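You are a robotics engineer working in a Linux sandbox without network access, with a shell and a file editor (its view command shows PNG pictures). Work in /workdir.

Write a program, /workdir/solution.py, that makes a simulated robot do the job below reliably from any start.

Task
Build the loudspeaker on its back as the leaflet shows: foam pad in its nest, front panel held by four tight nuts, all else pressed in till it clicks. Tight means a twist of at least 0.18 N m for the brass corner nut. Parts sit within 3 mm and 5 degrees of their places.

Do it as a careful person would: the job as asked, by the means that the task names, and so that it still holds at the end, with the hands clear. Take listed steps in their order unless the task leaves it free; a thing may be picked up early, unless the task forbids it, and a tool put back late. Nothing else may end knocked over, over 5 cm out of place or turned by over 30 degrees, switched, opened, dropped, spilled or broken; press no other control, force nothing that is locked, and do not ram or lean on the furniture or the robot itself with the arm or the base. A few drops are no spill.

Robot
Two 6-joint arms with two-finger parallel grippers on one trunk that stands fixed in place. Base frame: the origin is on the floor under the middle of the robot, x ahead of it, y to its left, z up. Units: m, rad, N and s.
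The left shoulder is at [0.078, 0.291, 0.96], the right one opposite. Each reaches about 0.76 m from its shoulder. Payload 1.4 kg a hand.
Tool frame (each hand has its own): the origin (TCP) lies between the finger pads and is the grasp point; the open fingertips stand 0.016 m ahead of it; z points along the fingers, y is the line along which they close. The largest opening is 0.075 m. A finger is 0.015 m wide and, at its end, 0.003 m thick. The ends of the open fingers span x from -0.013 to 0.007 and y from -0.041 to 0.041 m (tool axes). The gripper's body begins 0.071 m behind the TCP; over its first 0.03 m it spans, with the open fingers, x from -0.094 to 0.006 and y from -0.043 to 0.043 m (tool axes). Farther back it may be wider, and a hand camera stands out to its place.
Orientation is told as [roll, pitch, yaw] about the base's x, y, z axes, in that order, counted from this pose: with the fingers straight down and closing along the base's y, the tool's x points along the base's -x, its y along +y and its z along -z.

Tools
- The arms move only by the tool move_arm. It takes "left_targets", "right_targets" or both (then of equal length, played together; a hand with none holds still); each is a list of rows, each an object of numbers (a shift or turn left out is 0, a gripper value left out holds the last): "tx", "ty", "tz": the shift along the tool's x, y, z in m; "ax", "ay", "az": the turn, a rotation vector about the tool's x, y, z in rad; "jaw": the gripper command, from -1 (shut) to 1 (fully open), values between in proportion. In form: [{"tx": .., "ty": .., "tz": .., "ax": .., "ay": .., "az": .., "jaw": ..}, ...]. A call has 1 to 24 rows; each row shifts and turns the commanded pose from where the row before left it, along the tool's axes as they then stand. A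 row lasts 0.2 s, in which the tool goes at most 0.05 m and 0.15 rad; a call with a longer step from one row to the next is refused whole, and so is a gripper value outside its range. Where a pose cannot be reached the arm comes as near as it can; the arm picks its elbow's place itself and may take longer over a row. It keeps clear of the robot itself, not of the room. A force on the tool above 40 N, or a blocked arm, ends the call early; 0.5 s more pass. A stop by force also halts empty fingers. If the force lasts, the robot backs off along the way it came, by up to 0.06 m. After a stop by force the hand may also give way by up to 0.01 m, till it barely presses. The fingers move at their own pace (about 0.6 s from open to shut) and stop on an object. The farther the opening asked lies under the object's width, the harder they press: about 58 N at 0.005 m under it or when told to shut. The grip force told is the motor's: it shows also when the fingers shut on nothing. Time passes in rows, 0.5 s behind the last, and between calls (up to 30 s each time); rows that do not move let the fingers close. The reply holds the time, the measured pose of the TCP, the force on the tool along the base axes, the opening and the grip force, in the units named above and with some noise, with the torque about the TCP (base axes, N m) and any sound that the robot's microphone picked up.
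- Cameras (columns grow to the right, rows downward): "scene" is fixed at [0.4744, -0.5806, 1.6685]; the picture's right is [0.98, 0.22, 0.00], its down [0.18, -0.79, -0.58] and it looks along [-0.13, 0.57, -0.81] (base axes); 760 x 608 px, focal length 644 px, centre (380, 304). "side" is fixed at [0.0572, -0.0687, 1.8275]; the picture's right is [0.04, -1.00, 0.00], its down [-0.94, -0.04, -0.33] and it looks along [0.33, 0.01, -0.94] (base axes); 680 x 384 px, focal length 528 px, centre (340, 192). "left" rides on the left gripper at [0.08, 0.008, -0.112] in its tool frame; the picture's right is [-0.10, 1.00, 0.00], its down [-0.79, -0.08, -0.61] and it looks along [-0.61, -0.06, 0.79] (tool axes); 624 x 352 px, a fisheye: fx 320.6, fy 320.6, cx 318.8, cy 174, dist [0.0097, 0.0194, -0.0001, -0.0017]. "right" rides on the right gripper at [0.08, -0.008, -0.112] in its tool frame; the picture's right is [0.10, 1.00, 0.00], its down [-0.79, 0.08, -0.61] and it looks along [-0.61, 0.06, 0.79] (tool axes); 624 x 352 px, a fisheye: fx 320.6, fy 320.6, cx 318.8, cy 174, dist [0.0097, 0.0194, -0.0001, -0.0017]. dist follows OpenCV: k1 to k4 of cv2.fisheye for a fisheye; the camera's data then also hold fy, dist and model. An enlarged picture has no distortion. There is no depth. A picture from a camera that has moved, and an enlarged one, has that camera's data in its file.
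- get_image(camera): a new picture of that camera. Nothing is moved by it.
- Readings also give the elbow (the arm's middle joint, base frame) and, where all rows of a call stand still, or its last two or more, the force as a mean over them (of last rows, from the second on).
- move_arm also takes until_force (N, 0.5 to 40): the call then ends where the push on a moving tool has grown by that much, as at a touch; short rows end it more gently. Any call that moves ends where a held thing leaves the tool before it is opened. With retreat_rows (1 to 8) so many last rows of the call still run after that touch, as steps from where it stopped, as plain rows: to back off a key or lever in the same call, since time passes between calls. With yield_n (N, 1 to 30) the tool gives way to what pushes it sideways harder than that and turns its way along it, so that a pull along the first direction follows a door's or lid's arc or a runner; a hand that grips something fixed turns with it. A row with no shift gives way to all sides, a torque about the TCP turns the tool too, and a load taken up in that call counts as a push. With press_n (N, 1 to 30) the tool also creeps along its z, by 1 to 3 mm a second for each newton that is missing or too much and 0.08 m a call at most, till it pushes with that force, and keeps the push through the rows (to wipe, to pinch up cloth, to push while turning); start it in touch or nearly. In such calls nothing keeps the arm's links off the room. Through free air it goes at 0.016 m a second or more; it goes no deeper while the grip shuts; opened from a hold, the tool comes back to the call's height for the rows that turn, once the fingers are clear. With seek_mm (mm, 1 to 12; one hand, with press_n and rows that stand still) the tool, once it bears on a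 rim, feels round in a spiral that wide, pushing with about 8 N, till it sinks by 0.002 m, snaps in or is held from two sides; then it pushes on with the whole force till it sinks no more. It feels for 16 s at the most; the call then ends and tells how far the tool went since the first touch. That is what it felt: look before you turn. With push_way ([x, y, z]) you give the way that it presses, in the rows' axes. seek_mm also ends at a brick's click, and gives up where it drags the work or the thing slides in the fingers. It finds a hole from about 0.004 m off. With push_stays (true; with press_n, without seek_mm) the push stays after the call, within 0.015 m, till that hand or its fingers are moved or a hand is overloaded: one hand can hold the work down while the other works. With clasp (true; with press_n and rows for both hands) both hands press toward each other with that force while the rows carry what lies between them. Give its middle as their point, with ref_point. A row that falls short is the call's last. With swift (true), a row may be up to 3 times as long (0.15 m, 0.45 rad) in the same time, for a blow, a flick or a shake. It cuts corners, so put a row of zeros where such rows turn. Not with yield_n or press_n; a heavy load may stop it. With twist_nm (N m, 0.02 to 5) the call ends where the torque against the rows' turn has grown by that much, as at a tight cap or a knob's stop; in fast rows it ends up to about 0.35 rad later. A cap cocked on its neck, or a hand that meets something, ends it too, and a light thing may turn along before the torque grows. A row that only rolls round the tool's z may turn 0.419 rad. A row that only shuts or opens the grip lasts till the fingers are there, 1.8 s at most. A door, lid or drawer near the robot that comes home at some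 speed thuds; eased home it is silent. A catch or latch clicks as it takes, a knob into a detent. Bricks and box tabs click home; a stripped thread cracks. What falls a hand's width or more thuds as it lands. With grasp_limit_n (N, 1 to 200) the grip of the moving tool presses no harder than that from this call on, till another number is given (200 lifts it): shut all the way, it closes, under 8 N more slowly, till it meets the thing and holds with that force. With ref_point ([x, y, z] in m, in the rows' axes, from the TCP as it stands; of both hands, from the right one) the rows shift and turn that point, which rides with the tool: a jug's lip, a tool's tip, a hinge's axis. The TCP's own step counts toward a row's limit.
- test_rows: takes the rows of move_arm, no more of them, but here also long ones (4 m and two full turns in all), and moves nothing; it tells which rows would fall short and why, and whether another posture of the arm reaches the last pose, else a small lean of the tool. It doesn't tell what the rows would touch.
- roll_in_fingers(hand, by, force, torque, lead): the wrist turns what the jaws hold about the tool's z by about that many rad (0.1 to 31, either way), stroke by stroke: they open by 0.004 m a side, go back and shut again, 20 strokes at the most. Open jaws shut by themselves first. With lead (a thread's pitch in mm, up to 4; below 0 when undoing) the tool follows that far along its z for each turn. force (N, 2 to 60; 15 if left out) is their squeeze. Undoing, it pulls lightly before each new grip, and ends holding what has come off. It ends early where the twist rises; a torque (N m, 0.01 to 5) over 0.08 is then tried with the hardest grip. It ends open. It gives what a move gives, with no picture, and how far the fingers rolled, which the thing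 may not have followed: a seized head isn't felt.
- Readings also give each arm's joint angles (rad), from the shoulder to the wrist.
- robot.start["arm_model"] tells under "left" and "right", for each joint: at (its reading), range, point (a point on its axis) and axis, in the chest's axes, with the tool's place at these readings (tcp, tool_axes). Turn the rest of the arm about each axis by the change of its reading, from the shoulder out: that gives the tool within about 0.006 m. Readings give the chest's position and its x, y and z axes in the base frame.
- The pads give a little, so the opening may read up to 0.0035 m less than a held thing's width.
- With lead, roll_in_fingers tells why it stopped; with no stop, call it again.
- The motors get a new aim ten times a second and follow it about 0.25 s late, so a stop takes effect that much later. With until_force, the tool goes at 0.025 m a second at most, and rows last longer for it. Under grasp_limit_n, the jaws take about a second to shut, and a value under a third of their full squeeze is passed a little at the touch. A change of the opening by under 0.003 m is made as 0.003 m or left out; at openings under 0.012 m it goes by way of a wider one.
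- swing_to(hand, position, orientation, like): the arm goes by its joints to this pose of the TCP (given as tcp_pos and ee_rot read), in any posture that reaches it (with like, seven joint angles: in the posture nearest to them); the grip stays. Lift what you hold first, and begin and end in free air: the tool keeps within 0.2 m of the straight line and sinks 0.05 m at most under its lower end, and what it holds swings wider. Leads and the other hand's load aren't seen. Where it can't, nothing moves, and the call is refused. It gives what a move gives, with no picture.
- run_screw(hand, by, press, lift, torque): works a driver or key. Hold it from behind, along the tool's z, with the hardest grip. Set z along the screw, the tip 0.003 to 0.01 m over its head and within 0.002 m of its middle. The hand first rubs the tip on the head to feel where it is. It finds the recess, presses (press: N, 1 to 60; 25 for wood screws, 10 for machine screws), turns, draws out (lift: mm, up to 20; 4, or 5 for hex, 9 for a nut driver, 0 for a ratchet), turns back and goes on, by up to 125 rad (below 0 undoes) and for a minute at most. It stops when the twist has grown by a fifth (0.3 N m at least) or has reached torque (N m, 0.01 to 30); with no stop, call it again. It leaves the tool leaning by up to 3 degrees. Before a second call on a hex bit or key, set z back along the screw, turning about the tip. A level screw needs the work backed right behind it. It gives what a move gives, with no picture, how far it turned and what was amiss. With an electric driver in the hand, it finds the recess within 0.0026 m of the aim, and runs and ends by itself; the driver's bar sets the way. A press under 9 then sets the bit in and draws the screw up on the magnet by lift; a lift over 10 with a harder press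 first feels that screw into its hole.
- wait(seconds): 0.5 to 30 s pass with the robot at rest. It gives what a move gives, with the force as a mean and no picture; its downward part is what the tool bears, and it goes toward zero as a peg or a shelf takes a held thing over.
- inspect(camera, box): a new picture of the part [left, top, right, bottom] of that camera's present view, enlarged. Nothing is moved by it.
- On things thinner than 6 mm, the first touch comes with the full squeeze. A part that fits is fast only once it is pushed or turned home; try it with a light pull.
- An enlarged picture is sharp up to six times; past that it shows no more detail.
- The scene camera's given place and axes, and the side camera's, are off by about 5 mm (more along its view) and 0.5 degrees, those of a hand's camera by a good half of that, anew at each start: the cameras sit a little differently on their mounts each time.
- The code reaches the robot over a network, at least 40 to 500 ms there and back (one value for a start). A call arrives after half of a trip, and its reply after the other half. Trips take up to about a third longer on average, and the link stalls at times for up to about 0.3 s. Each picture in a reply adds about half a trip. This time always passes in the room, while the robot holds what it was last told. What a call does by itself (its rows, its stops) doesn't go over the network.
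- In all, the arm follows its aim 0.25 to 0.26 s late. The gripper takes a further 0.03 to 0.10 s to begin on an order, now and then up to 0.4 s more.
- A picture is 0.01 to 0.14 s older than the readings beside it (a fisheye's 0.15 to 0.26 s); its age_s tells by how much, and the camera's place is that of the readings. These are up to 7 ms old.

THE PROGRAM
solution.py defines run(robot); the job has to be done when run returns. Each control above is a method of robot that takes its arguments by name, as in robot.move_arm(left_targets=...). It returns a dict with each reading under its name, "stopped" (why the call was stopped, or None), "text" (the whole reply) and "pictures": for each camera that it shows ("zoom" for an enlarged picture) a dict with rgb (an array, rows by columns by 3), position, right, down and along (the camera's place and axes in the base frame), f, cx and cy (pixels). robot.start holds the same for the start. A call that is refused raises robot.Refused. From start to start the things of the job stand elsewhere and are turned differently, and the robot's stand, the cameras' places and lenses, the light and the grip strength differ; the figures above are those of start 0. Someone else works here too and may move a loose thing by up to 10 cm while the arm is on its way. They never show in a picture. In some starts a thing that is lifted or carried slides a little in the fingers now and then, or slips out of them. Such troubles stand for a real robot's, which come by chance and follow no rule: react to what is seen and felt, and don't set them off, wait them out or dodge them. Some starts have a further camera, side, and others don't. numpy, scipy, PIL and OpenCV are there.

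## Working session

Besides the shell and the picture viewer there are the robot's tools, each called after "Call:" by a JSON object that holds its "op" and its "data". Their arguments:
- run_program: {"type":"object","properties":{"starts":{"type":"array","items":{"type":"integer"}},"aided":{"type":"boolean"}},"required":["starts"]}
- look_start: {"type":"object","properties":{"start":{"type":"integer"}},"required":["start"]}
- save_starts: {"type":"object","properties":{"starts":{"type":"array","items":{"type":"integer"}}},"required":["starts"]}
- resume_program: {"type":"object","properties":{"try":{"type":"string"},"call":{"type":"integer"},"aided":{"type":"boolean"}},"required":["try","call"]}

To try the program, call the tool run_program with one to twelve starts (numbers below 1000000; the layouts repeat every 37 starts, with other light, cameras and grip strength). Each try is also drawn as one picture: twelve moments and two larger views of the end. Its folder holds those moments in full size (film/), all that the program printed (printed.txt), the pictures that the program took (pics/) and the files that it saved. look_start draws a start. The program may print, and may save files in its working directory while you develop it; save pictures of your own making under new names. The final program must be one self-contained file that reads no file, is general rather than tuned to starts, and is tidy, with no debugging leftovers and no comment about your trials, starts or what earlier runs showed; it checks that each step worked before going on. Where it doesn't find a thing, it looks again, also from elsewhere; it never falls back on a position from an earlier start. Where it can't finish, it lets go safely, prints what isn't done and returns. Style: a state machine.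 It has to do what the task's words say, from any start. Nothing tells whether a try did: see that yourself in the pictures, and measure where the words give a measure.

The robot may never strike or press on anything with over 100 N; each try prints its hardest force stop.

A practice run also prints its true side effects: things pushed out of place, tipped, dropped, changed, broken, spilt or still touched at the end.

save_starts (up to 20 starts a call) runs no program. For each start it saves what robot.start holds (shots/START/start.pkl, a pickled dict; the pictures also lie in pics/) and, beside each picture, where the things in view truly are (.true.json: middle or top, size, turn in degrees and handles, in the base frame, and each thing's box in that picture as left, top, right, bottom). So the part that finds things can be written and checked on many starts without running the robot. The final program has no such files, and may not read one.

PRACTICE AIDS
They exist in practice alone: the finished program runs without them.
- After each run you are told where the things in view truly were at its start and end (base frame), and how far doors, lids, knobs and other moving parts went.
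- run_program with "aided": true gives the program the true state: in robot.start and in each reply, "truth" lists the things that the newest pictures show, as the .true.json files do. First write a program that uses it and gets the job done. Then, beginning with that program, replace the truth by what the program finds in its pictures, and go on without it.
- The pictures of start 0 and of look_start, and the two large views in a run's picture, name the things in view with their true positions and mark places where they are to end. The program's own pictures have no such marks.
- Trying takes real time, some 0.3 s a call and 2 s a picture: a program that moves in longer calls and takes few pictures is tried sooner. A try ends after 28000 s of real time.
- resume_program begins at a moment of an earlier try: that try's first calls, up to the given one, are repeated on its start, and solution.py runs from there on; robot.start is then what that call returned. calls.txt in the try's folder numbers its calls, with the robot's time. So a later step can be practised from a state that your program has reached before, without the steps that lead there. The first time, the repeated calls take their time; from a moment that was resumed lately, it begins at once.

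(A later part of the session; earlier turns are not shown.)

Call:
{"op": "run_program", "data": {"starts": [126,155,156,157,158,159,160,161,162,163,164,165], "aided": true}}

```text
start 126: the program ran to its end; ended at 468 s after 273 calls; force stops 0; side effects: spk crossover on the floor; picture: runs/051_start126/film.png
truly, at the start (base frame, m): yellow foam pad middle [0.451, 0.319, 0.784], turned -90.0 degrees; cream front panel middle [0.376, 0.172, 0.789], turned -90.0 degrees; green crossover board middle [0.221, 0.354, 0.784], turned 21.0 degrees; blue capacitor middle [0.336, 0.287, 0.779], turned -154.0 degrees; brass corner nut middle [0.271, -0.136, 0.776], turned -90.0 degrees; brass corner nut middle [0.271, -0.194, 0.776], turned -90.0 degrees; brass corner nut middle [0.271, -0.252, 0.776], turned -90.0 degrees; brass corner nut middle [0.268, -0.307, 0.776], turned 175.0 degrees; woofer middle [0.456, -0.166, 0.803], turned -90.0 degrees; silver trim ring middle [0.456, -0.306, 0.775], turned -90.0 degrees; tweeter middle [0.348, -0.146, 0.786], turned -90.0 degrees; grey port tube middle [0.328, -0.306, 0.784], turned -143.0 degrees; grey port tube middle [0.303, -0.393, 0.78], turned -69.0 degrees; speaker cabinet middle [0.376, -0.006, 0.823], turned -90.0 degrees; speaker work board middle [0.376, -0.006, 0.773], turned -90.0 degrees; loudspeaker leaflet middle [0.64, -0.098, 0.893], turned -89.0 degrees
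truly, at the end (base frame, m): yellow foam pad middle [0.451, 0.319, 0.784], turned -90.0 degrees; cream front panel middle [0.375, -0.006, 0.86], turned -90.0 degrees; green crossover board middle [-0.407, 0.334, 0.018], turned -152.0 degrees; blue capacitor middle [0.336, 0.287, 0.779], turned -154.0 degrees; brass corner nut middle [0.271, -0.136, 0.776], turned -90.0 degrees; brass corner nut middle [0.271, -0.194, 0.776], turned -90.0 degrees; brass corner nut middle [0.271, -0.252, 0.776], turned -90.0 degrees; brass corner nut middle [0.268, -0.307, 0.776], turned 175.0 degrees; woofer middle [0.339, -0.006, 0.856], turned -21.0 degrees; silver trim ring middle [0.339, -0.006, 0.873], turned -30.0 degrees; tweeter middle [0.348, -0.146, 0.786], turned -90.0 degrees; grey port tube middle [0.328, -0.306, 0.784], turned -143.0 degrees; grey port tube middle [0.303, -0.393, 0.78], turned -69.0 degrees; lighter trigger middle [0.516, 0.655, 0.788], slid to -0.0 (shut 0.0, open 0.003); candle lighter middle [0.513, 0.641, 0.772], turned -100.0 degrees; coffee pot middle [0.57, -0.413, 0.805], turned 90.0 degrees
truly, parts that move: lighter trigger slides from 0 (shut) to 3 (open) mm: -0 at the start, -0 to -0 on the way, -0 at the end; music box lid turns from 0 (shut) to 100 (open) degrees: -0 at the start, -0 to -0 on the way, -0 at the end
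woo[0, 62]=61/t60 ->t0;
left: [] t 468 cpu 147 woofer:SET_DOWN:Stopped woofer:search

start 155: the program ran to its end; ended at 2436 s after 1187 calls; force stops 0; side effects: none; picture: runs/051_start155/film.png
truly, at the start (base frame, m): yellow foam pad middle [0.495, 0.252, 0.784], turned 156.0 degrees; cream front panel middle [0.426, 0.072, 0.789], turned -90.0 degrees; green crossover board middle [0.308, 0.266, 0.785], turned 139.0 degrees; blue capacitor middle [0.397, 0.221, 0.779], turned 168.0 degrees; brass corner nut middle [0.321, -0.236, 0.776], turned -90.0 degrees; brass corner nut middle [0.321, -0.294, 0.776], turned -90.0 degrees; brass corner nut middle [0.321, -0.352, 0.776], turned -90.0 degrees; brass corner nut middle [0.321, -0.41, 0.776], turned -90.0 degrees; woofer middle [0.506, -0.266, 0.803], turned -90.0 degrees; silver trim ring middle [0.506, -0.406, 0.775], turned -90.0 degrees; tweeter middle [0.398, -0.246, 0.786], turned -90.0 degrees; grey port tube middle [0.514, -0.48, 0.785], turned -19.0 degrees; grey port tube middle [0.395, -0.461, 0.785], turned 3.0 degrees; speaker cabinet middle [0.426, -0.106, 0.823], turned -90.0 degrees; speaker work board middle [0.426, -0.106, 0.773], turned -90.0 degrees; lighter trigger middle [0.565, 0.556, 0.788], slid to -0.0 (shut 0.0, open 0.003)
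truly, at the end (base frame, m): yellow foam pad middle [0.382, -0.104, 0.794], turned 85.0 degrees; cream front panel middle [0.427, -0.107, 0.86], turned -96.0 degrees; green crossover board middle [0.48, -0.113, 0.795], turned -95.0 degrees; blue capacitor middle [0.478, -0.132, 0.801], turned 69.0 degrees; brass corner nut middle [0.326, -0.155, 0.87], turned -113.0 degrees; brass corner nut middle [0.53, -0.061, 0.87], turned 163.0 degrees; brass corner nut middle [0.337, -0.042, 0.87], turned 106.0 degrees; brass corner nut middle [0.519, -0.174, 0.87], turned 146.0 degrees; woofer middle [0.391, -0.104, 0.856], turned -66.0 degrees; silver trim ring middle [0.391, -0.104, 0.873], turned -9.0 degrees; tweeter middle [0.497, -0.114, 0.865], turned -96.0 degrees; grey port tube middle [0.468, -0.067, 0.855], turned 16.0 degrees; grey port tube middle [0.46, -0.155, 0.855], turned -118.0 degrees; lighter trigger middle [0.565, 0.556, 0.788], slid to -0.0 (shut 0.0, open 0.003); candle lighter middle [0.563, 0.541, 0.772], turned -100.0 degrees
truly, parts that move: lighter trigger slides from 0 (shut) to 3 (open) mm: -0 at the start, -0 to -0 on the way, -0 at the end; coffee mill crank turns from 0 (shut) to 360 (open) degrees: 0 at the start, 0 to 0 on the way, 0 at the end
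left: [] t 2436 cpu 184 mem 216 foam:noway tube:search

start 156: the program ran to its end; ended at 2031 s after 1097 calls; force stops 0; side effects: none; picture: runs/051_start156/film.png
truly, at the start (base frame, m): yellow foam pad middle [0.501, 0.419, 0.784], turned -90.0 degrees; cream front panel middle [0.426, 0.272, 0.789], turned -90.0 degrees; green crossover board middle [0.304, 0.428, 0.785], turned 158.0 degrees; blue capacitor middle [0.398, 0.459, 0.779], turned -73.0 degrees; brass corner nut middle [0.321, -0.036, 0.776], turned -90.0 degrees; brass corner nut middle [0.321, -0.094, 0.776], turned -90.0 degrees; brass corner nut middle [0.321, -0.152, 0.776], turned -90.0 degrees; brass corner nut middle [0.292, -0.211, 0.776], turned -135.0 degrees; woofer middle [0.506, -0.066, 0.803], turned -90.0 degrees; silver trim ring middle [0.506, -0.206, 0.775], turned -90.0 degrees; tweeter middle [0.461, -0.284, 0.786], turned 11.0 degrees; grey port tube middle [0.392, -0.243, 0.785], turned -91.0 degrees; grey port tube middle [0.355, -0.075, 0.785], turned 96.0 degrees; speaker cabinet middle [0.426, 0.094, 0.823], turned -90.0 degrees; speaker work board middle [0.426, 0.094, 0.773], turned -90.0 degrees; coffee pot middle [0.62, -0.313, 0.805], turned 90.0 degrees
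truly, at the end (base frame, m): yellow foam pad middle [0.38, 0.097, 0.794], turned -91.0 degrees; cream front panel middle [0.426, 0.096, 0.86], turned -91.0 degrees; green crossover board middle [0.478, 0.096, 0.795], turned -91.0 degrees; blue capacitor middle [0.478, 0.077, 0.801], turned 75.0 degrees; brass corner nut middle [0.329, 0.04, 0.87], turned -95.0 degrees; brass corner nut middle [0.524, 0.152, 0.87], turned -73.0 degrees; brass corner nut middle [0.33, 0.154, 0.87], turned 57.0 degrees; brass corner nut middle [0.522, 0.038, 0.87], turned -105.0 degrees; woofer middle [0.39, 0.097, 0.856], turned -61.0 degrees; silver trim ring middle [0.39, 0.097, 0.873], turned -31.0 degrees; tweeter middle [0.496, 0.095, 0.865], turned 39.0 degrees; grey port tube middle [0.463, 0.14, 0.855], turned -144.0 degrees; grey port tube middle [0.462, 0.052, 0.855], turned -53.0 degrees
truly, parts that move: lighter trigger slides from 0 (shut) to 3 (open) mm: -0 at the start, -0 to -0 on the way, -0 at the end; music box lid turns from 0 (shut) to 100 (open) degrees: -0 at the start, -0 to -0 on the way, -0 at the end
left: [] t 2031 cpu 164 mem 217 nut:search

start 157: the program ran to its end; ended at 2366 s after 1121 calls; force stops 0; side effects: none; picture: runs/051_start157/film.png
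truly, at the start (base frame, m): yellow foam pad middle [0.551, 0.369, 0.784], turned -90.0 degrees; cream front panel middle [0.476, 0.222, 0.789], turned -90.0 degrees; green crossover board middle [0.328, 0.405, 0.785], turned -125.0 degrees; blue capacitor middle [0.425, 0.412, 0.779], turned -42.0 degrees; brass corner nut middle [0.371, -0.086, 0.776], turned -90.0 degrees; brass corner nut middle [0.371, -0.144, 0.776], turned -90.0 degrees; brass corner nut middle [0.371, -0.202, 0.776], turned -90.0 degrees; brass corner nut middle [0.371, -0.26, 0.776], turned -90.0 degrees; woofer middle [0.556, -0.116, 0.803], turned -90.0 degrees; silver trim ring middle [0.556, -0.256, 0.775], turned -90.0 degrees; tweeter middle [0.366, -0.305, 0.786], turned 125.0 degrees; grey port tube middle [0.404, -0.144, 0.785], turned -117.0 degrees; grey port tube middle [0.58, -0.324, 0.785], turned -3.0 degrees; speaker cabinet middle [0.476, 0.044, 0.823], turned -90.0 degrees; speaker work board middle [0.476, 0.044, 0.773], turned -90.0 degrees
truly, at the end (base frame, m): yellow foam pad middle [0.433, 0.046, 0.794], turned -91.0 degrees; cream front panel middle [0.477, 0.048, 0.86], turned -91.0 degrees; green crossover board middle [0.529, 0.046, 0.795], turned -91.0 degrees; blue capacitor middle [0.529, 0.027, 0.801], turned 59.0 degrees; brass corner nut middle [0.379, -0.008, 0.87], turned 121.0 degrees; brass corner nut middle [0.575, 0.102, 0.87], turned 171.0 degrees; brass corner nut middle [0.381, 0.106, 0.87], turned -77.0 degrees; brass corner nut middle [0.573, -0.012, 0.87], turned 19.0 degrees; woofer middle [0.441, 0.048, 0.856], turned -62.0 degrees; silver trim ring middle [0.441, 0.048, 0.873], turned -46.0 degrees; tweeter middle [0.547, 0.047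, 0.865], turned 153.0 degrees; grey port tube middle [0.514, 0.003, 0.855], turned -153.0 degrees; grey port tube middle [0.515, 0.091, 0.855], turned -81.0 degrees
truly, parts that move: lighter trigger slides from 0 (shut) to 3 (open) mm: -0 at the start, -0 to -0 on the way, -0 at the end; music box lid turns from 0 (shut) to 100 (open) degrees: -0 at the start, -0 to -0 on the way, -0 at the end; coffee mill crank turns from 0 (shut) to 360 (open) degrees: 0 at the start, 0 to 0 on the way, 0 at the end
left: [] t 2366 cpu 203 mem 236 crossover:PICK:Stopped crossover:search

start 158: the program ran to its end; ended at 2473 s after 1310 calls; force stops 0; side effects: none; picture: runs/051_start158/film.png
truly, at the start (base frame, m): yellow foam pad middle [0.551, 0.269, 0.784], turned -90.0 degrees; cream front panel middle [0.476, 0.122, 0.789], turned -90.0 degrees; green crossover board middle [0.336, 0.301, 0.785], turned 78.0 degrees; blue capacitor middle [0.328, 0.211, 0.779], turned -33.0 degrees; brass corner nut middle [0.371, -0.161, 0.776], turned 164.0 degrees; brass corner nut middle [0.371, -0.244, 0.776], turned -90.0 degrees; brass corner nut middle [0.371, -0.302, 0.776], turned -90.0 degrees; brass corner nut middle [0.371, -0.36, 0.776], turned -90.0 degrees; woofer middle [0.556, -0.216, 0.803], turned -90.0 degrees; silver trim ring middle [0.556, -0.356, 0.775], turned -90.0 degrees; tweeter middle [0.33, -0.005, 0.786], turned -91.0 degrees; grey port tube middle [0.448, -0.271, 0.79], turned -90.0 degrees; grey port tube middle [0.495, -0.448, 0.78], turned -78.0 degrees; speaker cabinet middle [0.476, -0.056, 0.823], turned -90.0 degrees; speaker work board middle [0.476, -0.056, 0.773], turned -90.0 degrees
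truly, at the end (base frame, m): yellow foam pad middle [0.431, -0.054, 0.794], turned -94.0 degrees; cream front panel middle [0.474, -0.055, 0.86], turned -94.0 degrees; green crossover board middle [0.526, -0.059, 0.795], turned -94.0 degrees; blue capacitor middle [0.525, -0.078, 0.801], turned -169.0 degrees; brass corner nut middle [0.374, -0.106, 0.87], turned 153.0 degrees; brass corner nut middle [0.575, -0.005, 0.87], turned -69.0 degrees; brass corner nut middle [0.381, 0.008, 0.87], turned -60.0 degrees; brass corner nut middle [0.567, -0.119, 0.87], turned 79.0 degrees; woofer middle [0.438, -0.052, 0.856], turned 161.0 degrees; silver trim ring middle [0.438, -0.052, 0.873], turned -19.0 degrees; tweeter middle [0.543, -0.06, 0.865], turned -169.0 degrees; grey port tube middle [0.507, -0.101, 0.855], turned 84.0 degrees; grey port tube middle [0.513, -0.014, 0.855], turned -86.0 degrees
truly, parts that move: lighter trigger slides from 0 (shut) to 3 (open) mm: -0 at the start, -0 to -0 on the way, -0 at the end; music box lid turns from 0 (shut) to 100 (open) degrees: -0 at the start, -0 to -0 on the way, -0 at the end
left: [] t 2473 cpu 330 mem 388 crossover:search crossover:PICK:Lost crossover:search crossover:search

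start 159: the program ran to its end; ended at 2916 s after 1268 calls; force stops 0; side effects: none; picture: runs/051_start159/film.png
truly, at the start (base frame, m): yellow foam pad middle [0.601, 0.369, 0.784], turned -90.0 degrees; cream front panel middle [0.526, 0.222, 0.789], turned -90.0 degrees; green crossover board middle [0.379, 0.425, 0.785], turned 92.0 degrees; blue capacitor middle [0.376, 0.145, 0.779], turned -79.0 degrees; brass corner nut middle [0.421, -0.086, 0.776], turned -90.0 degrees; brass corner nut middle [0.421, -0.144, 0.776], turned -90.0 degrees; brass corner nut middle [0.421, -0.202, 0.776], turned -90.0 degrees; brass corner nut middle [0.421, -0.26, 0.776], turned -90.0 degrees; woofer middle [0.606, -0.116, 0.803], turned -90.0 degrees; silver trim ring middle [0.606, -0.256, 0.775], turned -90.0 degrees; tweeter middle [0.471, -0.071, 0.786], turned -70.0 degrees; grey port tube middle [0.383, -0.32, 0.784], turned -162.0 degrees; grey port tube middle [0.449, -0.164, 0.784], turned -156.0 degrees; speaker cabinet middle [0.526, 0.044, 0.823], turned -90.0 degrees; speaker work board middle [0.526, 0.044, 0.773], turned -90.0 degrees
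truly, at the end (base frame, m): yellow foam pad middle [0.481, 0.043, 0.794], turned -88.0 degrees; cream front panel middle [0.527, 0.046, 0.86], turned -88.0 degrees; green crossover board middle [0.579, 0.049, 0.795], turned -87.0 degrees; blue capacitor middle [0.58, 0.03, 0.801], turned 20.0 degrees; brass corner nut middle [0.433, -0.015, 0.87], turned 122.0 degrees; brass corner nut middle [0.622, 0.107, 0.87], turned -98.0 degrees; brass corner nut middle [0.428, 0.099, 0.87], turned 159.0 degrees; brass corner nut middle [0.626, -0.006, 0.87], turned -90.0 degrees; woofer middle [0.491, 0.045, 0.856], turned -73.0 degrees; silver trim ring middle [0.491, 0.045, 0.873], turned -59.0 degrees; tweeter middle [0.596, 0.049, 0.865], turned -98.0 degrees; grey port tube middle [0.562, 0.092, 0.855], turned -108.0 degrees; grey port tube middle [0.565, 0.004, 0.855], turned -156.0 degrees
truly, parts that move: lighter trigger slides from 0 (shut) to 3 (open) mm: -0 at the start, -0 to -0 on the way, -0 at the end; music box lid turns from 0 (shut) to 100 (open) degrees: -0 at the start, -0 to -0 on the way, -0 at the end
left: [] t 2915 cpu 184 mem 197 nut:SCREW:Trouble nut:STANCE:OutOfReach

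start 160: the program ran to its end; ended at 2516 s after 1098 calls; force stops 0; side effects: none; picture: runs/051_start160/film.png
truly, at the start (base frame, m): yellow foam pad middle [0.601, 0.369, 0.784], turned -90.0 degrees; cream front panel middle [0.526, 0.222, 0.789], turned -90.0 degrees; green crossover board middle [0.444, 0.422, 0.785], turned 114.0 degrees; blue capacitor middle [0.496, 0.413, 0.779], turned -19.0 degrees; brass corner nut middle [0.421, -0.086, 0.776], turned -90.0 degrees; brass corner nut middle [0.421, -0.144, 0.776], turned -90.0 degrees; brass corner nut middle [0.421, -0.202, 0.776], turned -90.0 degrees; brass corner nut middle [0.394, -0.251, 0.776], turned -7.0 degrees; woofer middle [0.606, -0.116, 0.803], turned -90.0 degrees; silver trim ring middle [0.606, -0.256, 0.775], turned -90.0 degrees; tweeter middle [0.469, -0.065, 0.786], turned -67.0 degrees; grey port tube middle [0.499, -0.271, 0.785], turned -3.0 degrees; grey port tube middle [0.484, -0.371, 0.773], turned -172.0 degrees; speaker cabinet middle [0.526, 0.044, 0.823], turned -90.0 degrees; speaker work board middle [0.526, 0.044, 0.773], turned -90.0 degrees
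truly, at the end (base frame, m): yellow foam pad middle [0.401, 0.043, 0.794], turned 90.0 degrees; cream front panel middle [0.447, 0.044, 0.86], turned -89.0 degrees; green crossover board middle [0.499, 0.044, 0.795], turned -90.0 degrees; blue capacitor middle [0.5, 0.025, 0.801], turned 31.0 degrees; brass corner nut middle [0.351, -0.014, 0.87], turned 54.0 degrees; brass corner nut middle [0.544, 0.102, 0.87], turned -99.0 degrees; brass corner nut middle [0.35, 0.1, 0.87], turned 86.0 degrees; brass corner nut middle [0.618, 0.089, 0.782], turned 78.0 degrees; woofer middle [0.606, -0.116, 0.803], turned -90.0 degrees; silver trim ring middle [0.606, -0.256, 0.775], turned -90.0 degrees; tweeter middle [0.469, -0.065, 0.786], turned -67.0 degrees; grey port tube middle [0.498, -0.276, 0.784], turned -82.0 degrees; grey port tube middle [0.484, -0.371, 0.773], turned -172.0 degrees
truly, parts that move: lighter trigger slides from 0 (shut) to 3 (open) mm: -0 at the start, -0 to -0 on the way, -0 at the end
left: ['nut', 'tube', 'tube', 'tweeter', 'woofer', 'ring'] t 2512 cpu 364 mem 374 crossover:PICK:Lost crossover:search nut:SCREW:Trouble nut:STANCE:Lost nut:search nut:search nut:noway nut:noway nut:noway nut:noway nut:noway nut:noway

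start 161: the program ran to its end; ended at 2416 s after 1205 calls; force stops 0; side effects: none; picture: runs/051_start161/film.png
truly, at the start (base frame, m): yellow foam pad middle [0.501, 0.319, 0.784], turned -90.0 degrees; cream front panel middle [0.426, 0.172, 0.789], turned -90.0 degrees; green crossover board middle [0.277, 0.331, 0.785], turned 135.0 degrees; blue capacitor middle [0.488, 0.368, 0.779], turned 177.0 degrees; brass corner nut middle [0.305, -0.102, 0.776], turned 32.0 degrees; brass corner nut middle [0.321, -0.194, 0.776], turned -90.0 degrees; brass corner nut middle [0.321, -0.252, 0.776], turned -90.0 degrees; brass corner nut middle [0.321, -0.31, 0.776], turned -90.0 degrees; woofer middle [0.506, -0.166, 0.803], turned -90.0 degrees; silver trim ring middle [0.506, -0.306, 0.775], turned -90.0 degrees; tweeter middle [0.282, -0.398, 0.781], turned -27.0 degrees; grey port tube middle [0.508, -0.399, 0.78], turned -90.0 degrees; grey port tube middle [0.418, -0.416, 0.773], turned -129.0 degrees; speaker cabinet middle [0.426, -0.006, 0.823], turned -90.0 degrees; speaker work board middle [0.426, -0.006, 0.773], turned -90.0 degrees; loudspeaker leaflet middle [0.678, -0.1, 0.893], turned -90.0 degrees
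truly, at the end (base frame, m): yellow foam pad middle [0.379, -0.003, 0.794], turned -92.0 degrees; cream front panel middle [0.425, -0.004, 0.86], turned -92.0 degrees; green crossover board middle [0.477, -0.005, 0.795], turned -92.0 degrees; blue capacitor middle [0.477, -0.024, 0.801], turned 58.0 degrees; brass corner nut middle [0.524, 0.05, 0.87], turned 17.0 degrees; brass corner nut middle [0.327, -0.057, 0.87], turned 7.0 degrees; brass corner nut middle [0.33, 0.057, 0.87], turned -50.0 degrees; brass corner nut middle [0.52, -0.064, 0.87], turned -66.0 degrees; woofer middle [0.389, -0.003, 0.856], turned -62.0 degrees; silver trim ring middle [0.389, -0.003, 0.873], turned -17.0 degrees; tweeter middle [0.495, -0.006, 0.865], turned 175.0 degrees; grey port tube middle [0.461, -0.049, 0.855], turned -56.0 degrees; grey port tube middle [0.463, 0.039, 0.855], turned -159.0 degrees; lighter trigger middle [0.565, 0.656, 0.788], slid to -0.0 (shut 0.0, open 0.003)
truly, parts that move: lighter trigger slides from 0 (shut) to 3 (open) mm: -0 at the start, -0 to -0 on the way, -0 at the end; coffee mill crank turns from 0 (shut) to 360 (open) degrees: 0 at the start, 0 to 0 on the way, 0 at the end
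left: [] t 2415 cpu 180 mem 216 nut:INSERT:Stopped nut:search ring:PICK:Stopped ring:search

start 162: the program ran to its end; ended at 2360 s after 1149 calls; force stops 0; side effects: none; picture: runs/051_start162/film.png
truly, at the start (base frame, m): yellow foam pad middle [0.427, 0.399, 0.784], turned 29.0 degrees; cream front panel middle [0.376, 0.222, 0.789], turned -90.0 degrees; green crossover board middle [0.233, 0.423, 0.787], turned -98.0 degrees; blue capacitor middle [0.232, 0.245, 0.779], turned -52.0 degrees; brass corner nut middle [0.271, -0.086, 0.776], turned -90.0 degrees; brass corner nut middle [0.238, -0.132, 0.776], turned -42.0 degrees; brass corner nut middle [0.238, -0.183, 0.776], turned -104.0 degrees; brass corner nut middle [0.271, -0.26, 0.776], turned -90.0 degrees; woofer middle [0.456, -0.116, 0.803], turned -90.0 degrees; silver trim ring middle [0.456, -0.256, 0.775], turned -90.0 degrees; tweeter middle [0.276, -0.357, 0.775], turned 105.0 degrees; grey port tube middle [0.368, -0.396, 0.773], turned 92.0 degrees; grey port tube middle [0.337, -0.145, 0.784], turned -90.0 degrees; speaker cabinet middle [0.376, 0.044, 0.823], turned -90.0 degrees; speaker work board middle [0.376, 0.044, 0.773], turned -90.0 degrees; loudspeaker leaflet middle [0.628, -0.05, 0.893], turned -90.0 degrees
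truly, at the end (base frame, m): yellow foam pad middle [0.332, 0.041, 0.794], turned -88.0 degrees; cream front panel middle [0.378, 0.043, 0.86], turned -88.0 degrees; green crossover board middle [0.431, 0.044, 0.795], turned -88.0 degrees; blue capacitor middle [0.431, 0.025, 0.801], turned 47.0 degrees; brass corner nut middle [0.284, -0.018, 0.87], turned 101.0 degrees; brass corner nut middle [0.474, 0.103, 0.87], turned 154.0 degrees; brass corner nut middle [0.28, 0.096, 0.87], turned 153.0 degrees; brass corner nut middle [0.477, -0.011, 0.87], turned 145.0 degrees; woofer middle [0.342, 0.042, 0.856], turned 77.0 degrees; silver trim ring middle [0.342, 0.042, 0.873], turned -43.0 degrees; tweeter middle [0.448, 0.045, 0.865], turned -59.0 degrees; grey port tube middle [0.414, 0.088, 0.855], turned 146.0 degrees; grey port tube middle [0.416, 0.0, 0.855], turned 85.0 degrees; lighter trigger middle [0.515, 0.706, 0.788], slid to -0.0 (shut 0.0, open 0.003); candle lighter middle [0.513, 0.691, 0.772], turned -100.0 degrees; coffee pot middle [0.57, -0.363, 0.805], turned 90.0 degrees
truly, parts that move: lighter trigger slides from 0 (shut) to 3 (open) mm: -0 at the start, -0 to -0 on the way, -0 at the end; music box lid turns from 0 (shut) to 100 (open) degrees: -0 at the start, -0 to -0 on the way, -0 at the end; coffee mill crank turns from 0 (shut) to 360 (open) degrees: 0 at the start, 0 to 0 on the way, 0 at the end
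left: [] t 2360 cpu 186 mem 247 panel:PICK:Stopped panel:search nut:INSERT:Stopped tube:SET_DOWN:Stopped tube:search

start 163: the program ran to its end; ended at 2659 s after 1164 calls; force stops 0; side effects: none; picture: runs/051_start163/film.png
truly, at the start (base frame, m): yellow foam pad middle [0.451, 0.319, 0.784], turned -90.0 degrees; cream front panel middle [0.376, 0.172, 0.789], turned -90.0 degrees; green crossover board middle [0.221, 0.354, 0.784], turned 21.0 degrees; blue capacitor middle [0.336, 0.287, 0.779], turned -154.0 degrees; brass corner nut middle [0.271, -0.136, 0.776], turned -90.0 degrees; brass corner nut middle [0.271, -0.194, 0.776], turned -90.0 degrees; brass corner nut middle [0.271, -0.252, 0.776], turned -90.0 degrees; brass corner nut middle [0.268, -0.307, 0.776], turned 175.0 degrees; woofer middle [0.456, -0.166, 0.803], turned -90.0 degrees; silver trim ring middle [0.456, -0.306, 0.775], turned -90.0 degrees; tweeter middle [0.348, -0.146, 0.786], turned -90.0 degrees; grey port tube middle [0.328, -0.305, 0.784], turned -143.0 degrees; grey port tube middle [0.303, -0.393, 0.78], turned -69.0 degrees; speaker cabinet middle [0.376, -0.006, 0.823], turned -90.0 degrees; speaker work board middle [0.376, -0.006, 0.773], turned -90.0 degrees; loudspeaker leaflet middle [0.64, -0.097, 0.893], turned -89.0 degrees
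truly, at the end (base frame, m): yellow foam pad middle [0.328, -0.002, 0.794], turned -86.0 degrees; cream front panel middle [0.374, 0.001, 0.86], turned -87.0 degrees; green crossover board middle [0.425, 0.003, 0.795], turned -87.0 degrees; blue capacitor middle [0.427, -0.016, 0.801], turned 33.0 degrees; brass corner nut middle [0.28, -0.062, 0.87], turned 123.0 degrees; brass corner nut middle [0.467, 0.063, 0.87], turned 72.0 degrees; brass corner nut middle [0.274, 0.052, 0.87], turned -40.0 degrees; brass corner nut middle [0.474, -0.051, 0.87], turned -170.0 degrees; woofer middle [0.338, -0.001, 0.856], turned 153.0 degrees; silver trim ring middle [0.338, -0.001, 0.873], turned -30.0 degrees; tweeter middle [0.444, 0.005, 0.865], turned -87.0 degrees; grey port tube middle [0.413, -0.041, 0.855], turned -124.0 degrees; grey port tube middle [0.408, 0.047, 0.855], turned -101.0 degrees; lighter trigger middle [0.515, 0.656, 0.788], slid to -0.0 (shut 0.0, open 0.003); coffee pot middle [0.57, -0.413, 0.805], turned 90.0 degrees; candle lighter middle [0.513, 0.641, 0.772], turned -100.0 degrees
truly, parts that move: lighter trigger slides from 0 (shut) to 3 (open) mm: -0 at the start, -0 to -0 on the way, -0 at the end
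left: [] t 2659 cpu 179 mem 265 crossover:PICK:OutOfReach crossover:search nut:SCREW:OutOfReach woofer:INSERT:Stopped

start 164: the program ran to its end; ended at 2028 s after 1084 calls; force stops 0; side effects: none; picture: runs/051_start164/film.png
truly, at the start (base frame, m): yellow foam pad middle [0.501, 0.369, 0.784], turned -90.0 degrees; cream front panel middle [0.426, 0.222, 0.789], turned -90.0 degrees; green crossover board middle [0.392, 0.412, 0.785], turned -6.0 degrees; blue capacitor middle [0.502, 0.419, 0.779], turned 36.0 degrees; brass corner nut middle [0.321, -0.086, 0.776], turned -90.0 degrees; brass corner nut middle [0.321, -0.144, 0.776], turned -90.0 degrees; brass corner nut middle [0.321, -0.202, 0.776], turned -90.0 degrees; brass corner nut middle [0.291, -0.26, 0.776], turned 56.0 degrees; woofer middle [0.506, -0.116, 0.803], turned -90.0 degrees; silver trim ring middle [0.506, -0.256, 0.775], turned -90.0 degrees; tweeter middle [0.361, -0.262, 0.786], turned -141.0 degrees; grey port tube middle [0.356, -0.124, 0.784], turned -71.0 degrees; grey port tube middle [0.295, -0.314, 0.784], turned 125.0 degrees; speaker cabinet middle [0.426, 0.044, 0.823], turned -90.0 degrees; speaker work board middle [0.426, 0.044, 0.773], turned -90.0 degrees; loudspeaker leaflet middle [0.678, -0.05, 0.893], turned -90.0 degrees
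truly, at the end (base frame, m): yellow foam pad middle [0.353, 0.04, 0.794], turned -92.0 degrees; cream front panel middle [0.4, 0.04, 0.86], turned -91.0 degrees; green crossover board middle [0.451, 0.038, 0.795], turned -92.0 degrees; blue capacitor middle [0.451, 0.019, 0.801], turned 59.0 degrees; brass corner nut middle [0.301, -0.016, 0.87], turned 118.0 degrees; brass corner nut middle [0.498, 0.093, 0.87], turned 152.0 degrees; brass corner nut middle [0.304, 0.098, 0.87], turned -54.0 degrees; brass corner nut middle [0.495, -0.021, 0.87], turned 75.0 degrees; woofer middle [0.364, 0.04, 0.856], turned 163.0 degrees; silver trim ring middle [0.364, 0.04, 0.873], turned -26.0 degrees; tweeter middle [0.47, 0.038, 0.865], turned -113.0 degrees; grey port tube middle [0.435, -0.005, 0.855], turned 112.0 degrees; grey port tube middle [0.438, 0.083, 0.855], turned 81.0 degrees
truly, parts that move: lighter trigger slides from 0 (shut) to 3 (open) mm: -0 at the start, -0 to -0 on the way, -0 at the end; music box lid turns from 0 (shut) to 100 (open) degrees: -0 at the start, -0 to -0 on the way, -0 at the end
left: [] t 2028 cpu 148 mem 216

start 165: the program ran to its end; ended at 2192 s after 1129 calls; force stops 0; side effects: none; picture: runs/051_start165/film.png
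truly, at the start (base frame, m): yellow foam pad middle [0.551, 0.319, 0.784], turned -90.0 degrees; cream front panel middle [0.476, 0.172, 0.789], turned -90.0 degrees; green crossover board middle [0.441, 0.367, 0.785], turned 74.0 degrees; blue capacitor middle [0.336, 0.238, 0.779], turned -38.0 degrees; brass corner nut middle [0.371, -0.136, 0.776], turned -90.0 degrees; brass corner nut middle [0.371, -0.194, 0.776], turned -90.0 degrees; brass corner nut middle [0.365, -0.234, 0.776], turned 81.0 degrees; brass corner nut middle [0.371, -0.31, 0.776], turned -90.0 degrees; woofer middle [0.556, -0.166, 0.803], turned -90.0 degrees; silver trim ring middle [0.556, -0.306, 0.775], turned -90.0 degrees; tweeter middle [0.413, -0.129, 0.786], turned -53.0 degrees; grey port tube middle [0.339, -0.346, 0.785], turned -137.0 degrees; grey port tube middle [0.434, -0.321, 0.785], turned 41.0 degrees; speaker cabinet middle [0.476, -0.006, 0.823], turned -90.0 degrees; speaker work board middle [0.476, -0.006, 0.773], turned -90.0 degrees; loudspeaker leaflet middle [0.728, -0.1, 0.893], turned -90.0 degrees
truly, at the end (base frame, m): yellow foam pad middle [0.427, -0.005, 0.794], turned -94.0 degrees; cream front panel middle [0.474, -0.007, 0.86], turned -94.0 degrees; green crossover board middle [0.525, -0.011, 0.795], turned -94.0 degrees; blue capacitor middle [0.523, -0.03, 0.801], turned 67.0 degrees; brass corner nut middle [0.372, -0.058, 0.87], turned -162.0 degrees; brass corner nut middle [0.573, 0.043, 0.87], turned -136.0 degrees; brass corner nut middle [0.38, 0.056, 0.87], turned -41.0 degrees; brass corner nut middle [0.566, -0.07, 0.87], turned -64.0 degrees; woofer middle [0.438, -0.004, 0.856], turned -64.0 degrees; silver trim ring middle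 [0.438, -0.004, 0.873], turned -49.0 degrees; tweeter middle [0.543, -0.011, 0.865], turned -57.0 degrees; grey port tube middle [0.513, 0.035, 0.855], turned -87.0 degrees; grey port tube middle [0.508, -0.053, 0.855], turned 125.0 degrees
truly, parts that move: lighter trigger slides from 0 (shut) to 3 (open) mm: -0 at the start, -0 to -0 on the way, -0 at the end; music box lid turns from 0 (shut) to 100 (open) degrees: -0 at the start, -0 to -0 on the way, -0 at the end
left: [] t 2192 cpu 178 mem 219 nut:search
```

```bash
cd /workdir && ls && cat /tmp/mc1.txt | tail -60 && wc -l src/*
```

```text
build.py
dev
pics
runs
shots
solution.py
solution_049.py.txt
src
src_043
src_044
src_046
src_047
src_048
start0
tools_sum.py
view
115 0.33 crossover 10 L(-76,333) L(-101,317) L(-103,335) L(-143,357) L(-68,329) XX(-138,306) L(-48,313) L(-58,340)
115 0.33 capacitor 10 L(-139,107) XX(-109,34) XX(-101,-15) XX(-129,32) XX(-117,47) XX(-115,40) XX(-149,37) XX(-114,27) L(-136,112)
115 0.33 foam 10 
115 0.33 panel 10 
115 0.33 nut 10 XX(-149,-84) L(-118,-101)
115 0.33 tube 10 
115 0.33 tweeter 10 
115 0.33 woofer 10 
115 0.33 ring 10 
123 0.53 crossover 10 
123 0.53 capacitor 10 
123 0.53 foam 10 L(57,283) XX(41,280)
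123 0.53 panel 10 
123 0.53 nut 10 L(-16,-108)
123 0.53 tube 10 
123 0.53 tweeter 10 
123 0.53 woofer 10 
123 0.53 ring 10 
t93 0.38 crossover 10 
t93 0.38 capacitor 10 
t93 0.38 foam 10 
t93 0.38 panel 10 
t93 0.38 nut 10 
t93 0.38 tube 10 
t93 0.38 tweeter 10 
t93 0.38 woofer 10 
t93 0.38 ring 10 
119 0.42 crossover 10 
119 0.42 capacitor 10 
119 0.42 foam 10 L(43,283) L(86,283)
119 0.42 panel 10 
119 0.42 nut 10 
119 0.42 tube 10 
119 0.42 tweeter 10 
119 0.42 woofer 10 
119 0.42 ring 10 
   139 src/10_math.py
   310 src/20_vision.py
   148 src/30_models.py
   453 src/40_arm.py
   255 src/50_scene.py
   231 src/55_find.py
   270 src/60_plan.py
   270 src/65_bench.py
   548 src/70_builder.py
     4 src/90_main.py
  2628 total
```

```bash
cd /workdir && cat dev/sl; cat dev/pk; wc -l runs/051_start160/log.txt; grep -n "Trouble\|Lost\|noway" runs/051_start160/log.txt | cut -c1-220 | head -40
```

```text
#!/usr/bin/env python3
"""short log: sl RUN_START from_line to_line"""
import sys,re
L=open('/workdir/runs/%s/log.txt'%sys.argv[1]).read().split('\n')[int(sys.argv[2])-1:int(sys.argv[3])]; out=''
for l in L:
    l=l.strip(); w=l.split(); b=re.findall(r'\[([^\]]*)\]',l)
    if not w or re.search(r'stops so far: \d+$',l) or w[0] in('stock','haul','cal') or w[0].endswith(':'): continue
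    m=re.match(r'^([A-Z_]+) (\w*) ?c(\d+) t(\d+)',l)
    if m: out+='\n%s c%s '%(m[1],m[3])
    elif w[0]=='rub': out+='r(%s|%s) '%(b[1],w[-1])
    elif w[0]=='cabinet' and b: out+='cab%s(%s) '%(w[1][1:4],b[0])
    elif w[0]=='push': out+='p%s(%s) '%(w[1],b[0])
    elif w[0]=='see': out+='see %s%s %s t%s e(%s) %s%s '%(w[2],w[3],w[4][1:],w[w.index('tilt')+1],b[1] if len(b)>1 else '',' '.join(x for x in w if re.match(r't\d',x)),w[-1])
    elif w[0]=='held': out+='held%s e(%s) %s%s '%(w[1][1:],b[1] if len(b)>1 else '',w[-2],w[-1])
    elif w[0]=='!': pass
    else: out+=l[:130]+' '
print(out)
#!/usr/bin/env python3
"""pecks: pk RUN [kind]"""
import sys,re,glob
for d in sorted(glob.glob('/workdir/runs/%s_start*'%sys.argv[1])):
    for m in re.finditer(r'^INSERT (\w+) c(\d+) t(\d+).*\n((?: .*\n)*)',open(d+'/log.txt').read(),re.M):
        if 'peck' in m[4] and (len(sys.argv)<3 or m[1] in sys.argv[2:]):
            print(d.split('start')[1],m[1][:3],'c'+m[2],re.search(r'peck (\S+)',m[4])[1],' '.join('%s(%.1f %.1f %s)'%(a[1:],float(b),float(c),e) for a,b,c,e in re.findall(r'landed (\S+) off \[(\S+) (\S+) (\S+)\]',m[4])),'rubs',m[4].count('rub'),'click'*('snap' in m[4]),*re.findall(r'TROUBLE (.*)',m[4]))
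693 runs/051_start160/log.txt
63:   TROUBLE Lost('the fingers missed the crossover')
446:   TROUBLE Trouble('the fingers missed the nut')
615:   TROUBLE Lost('the nut is not on its stud')
```

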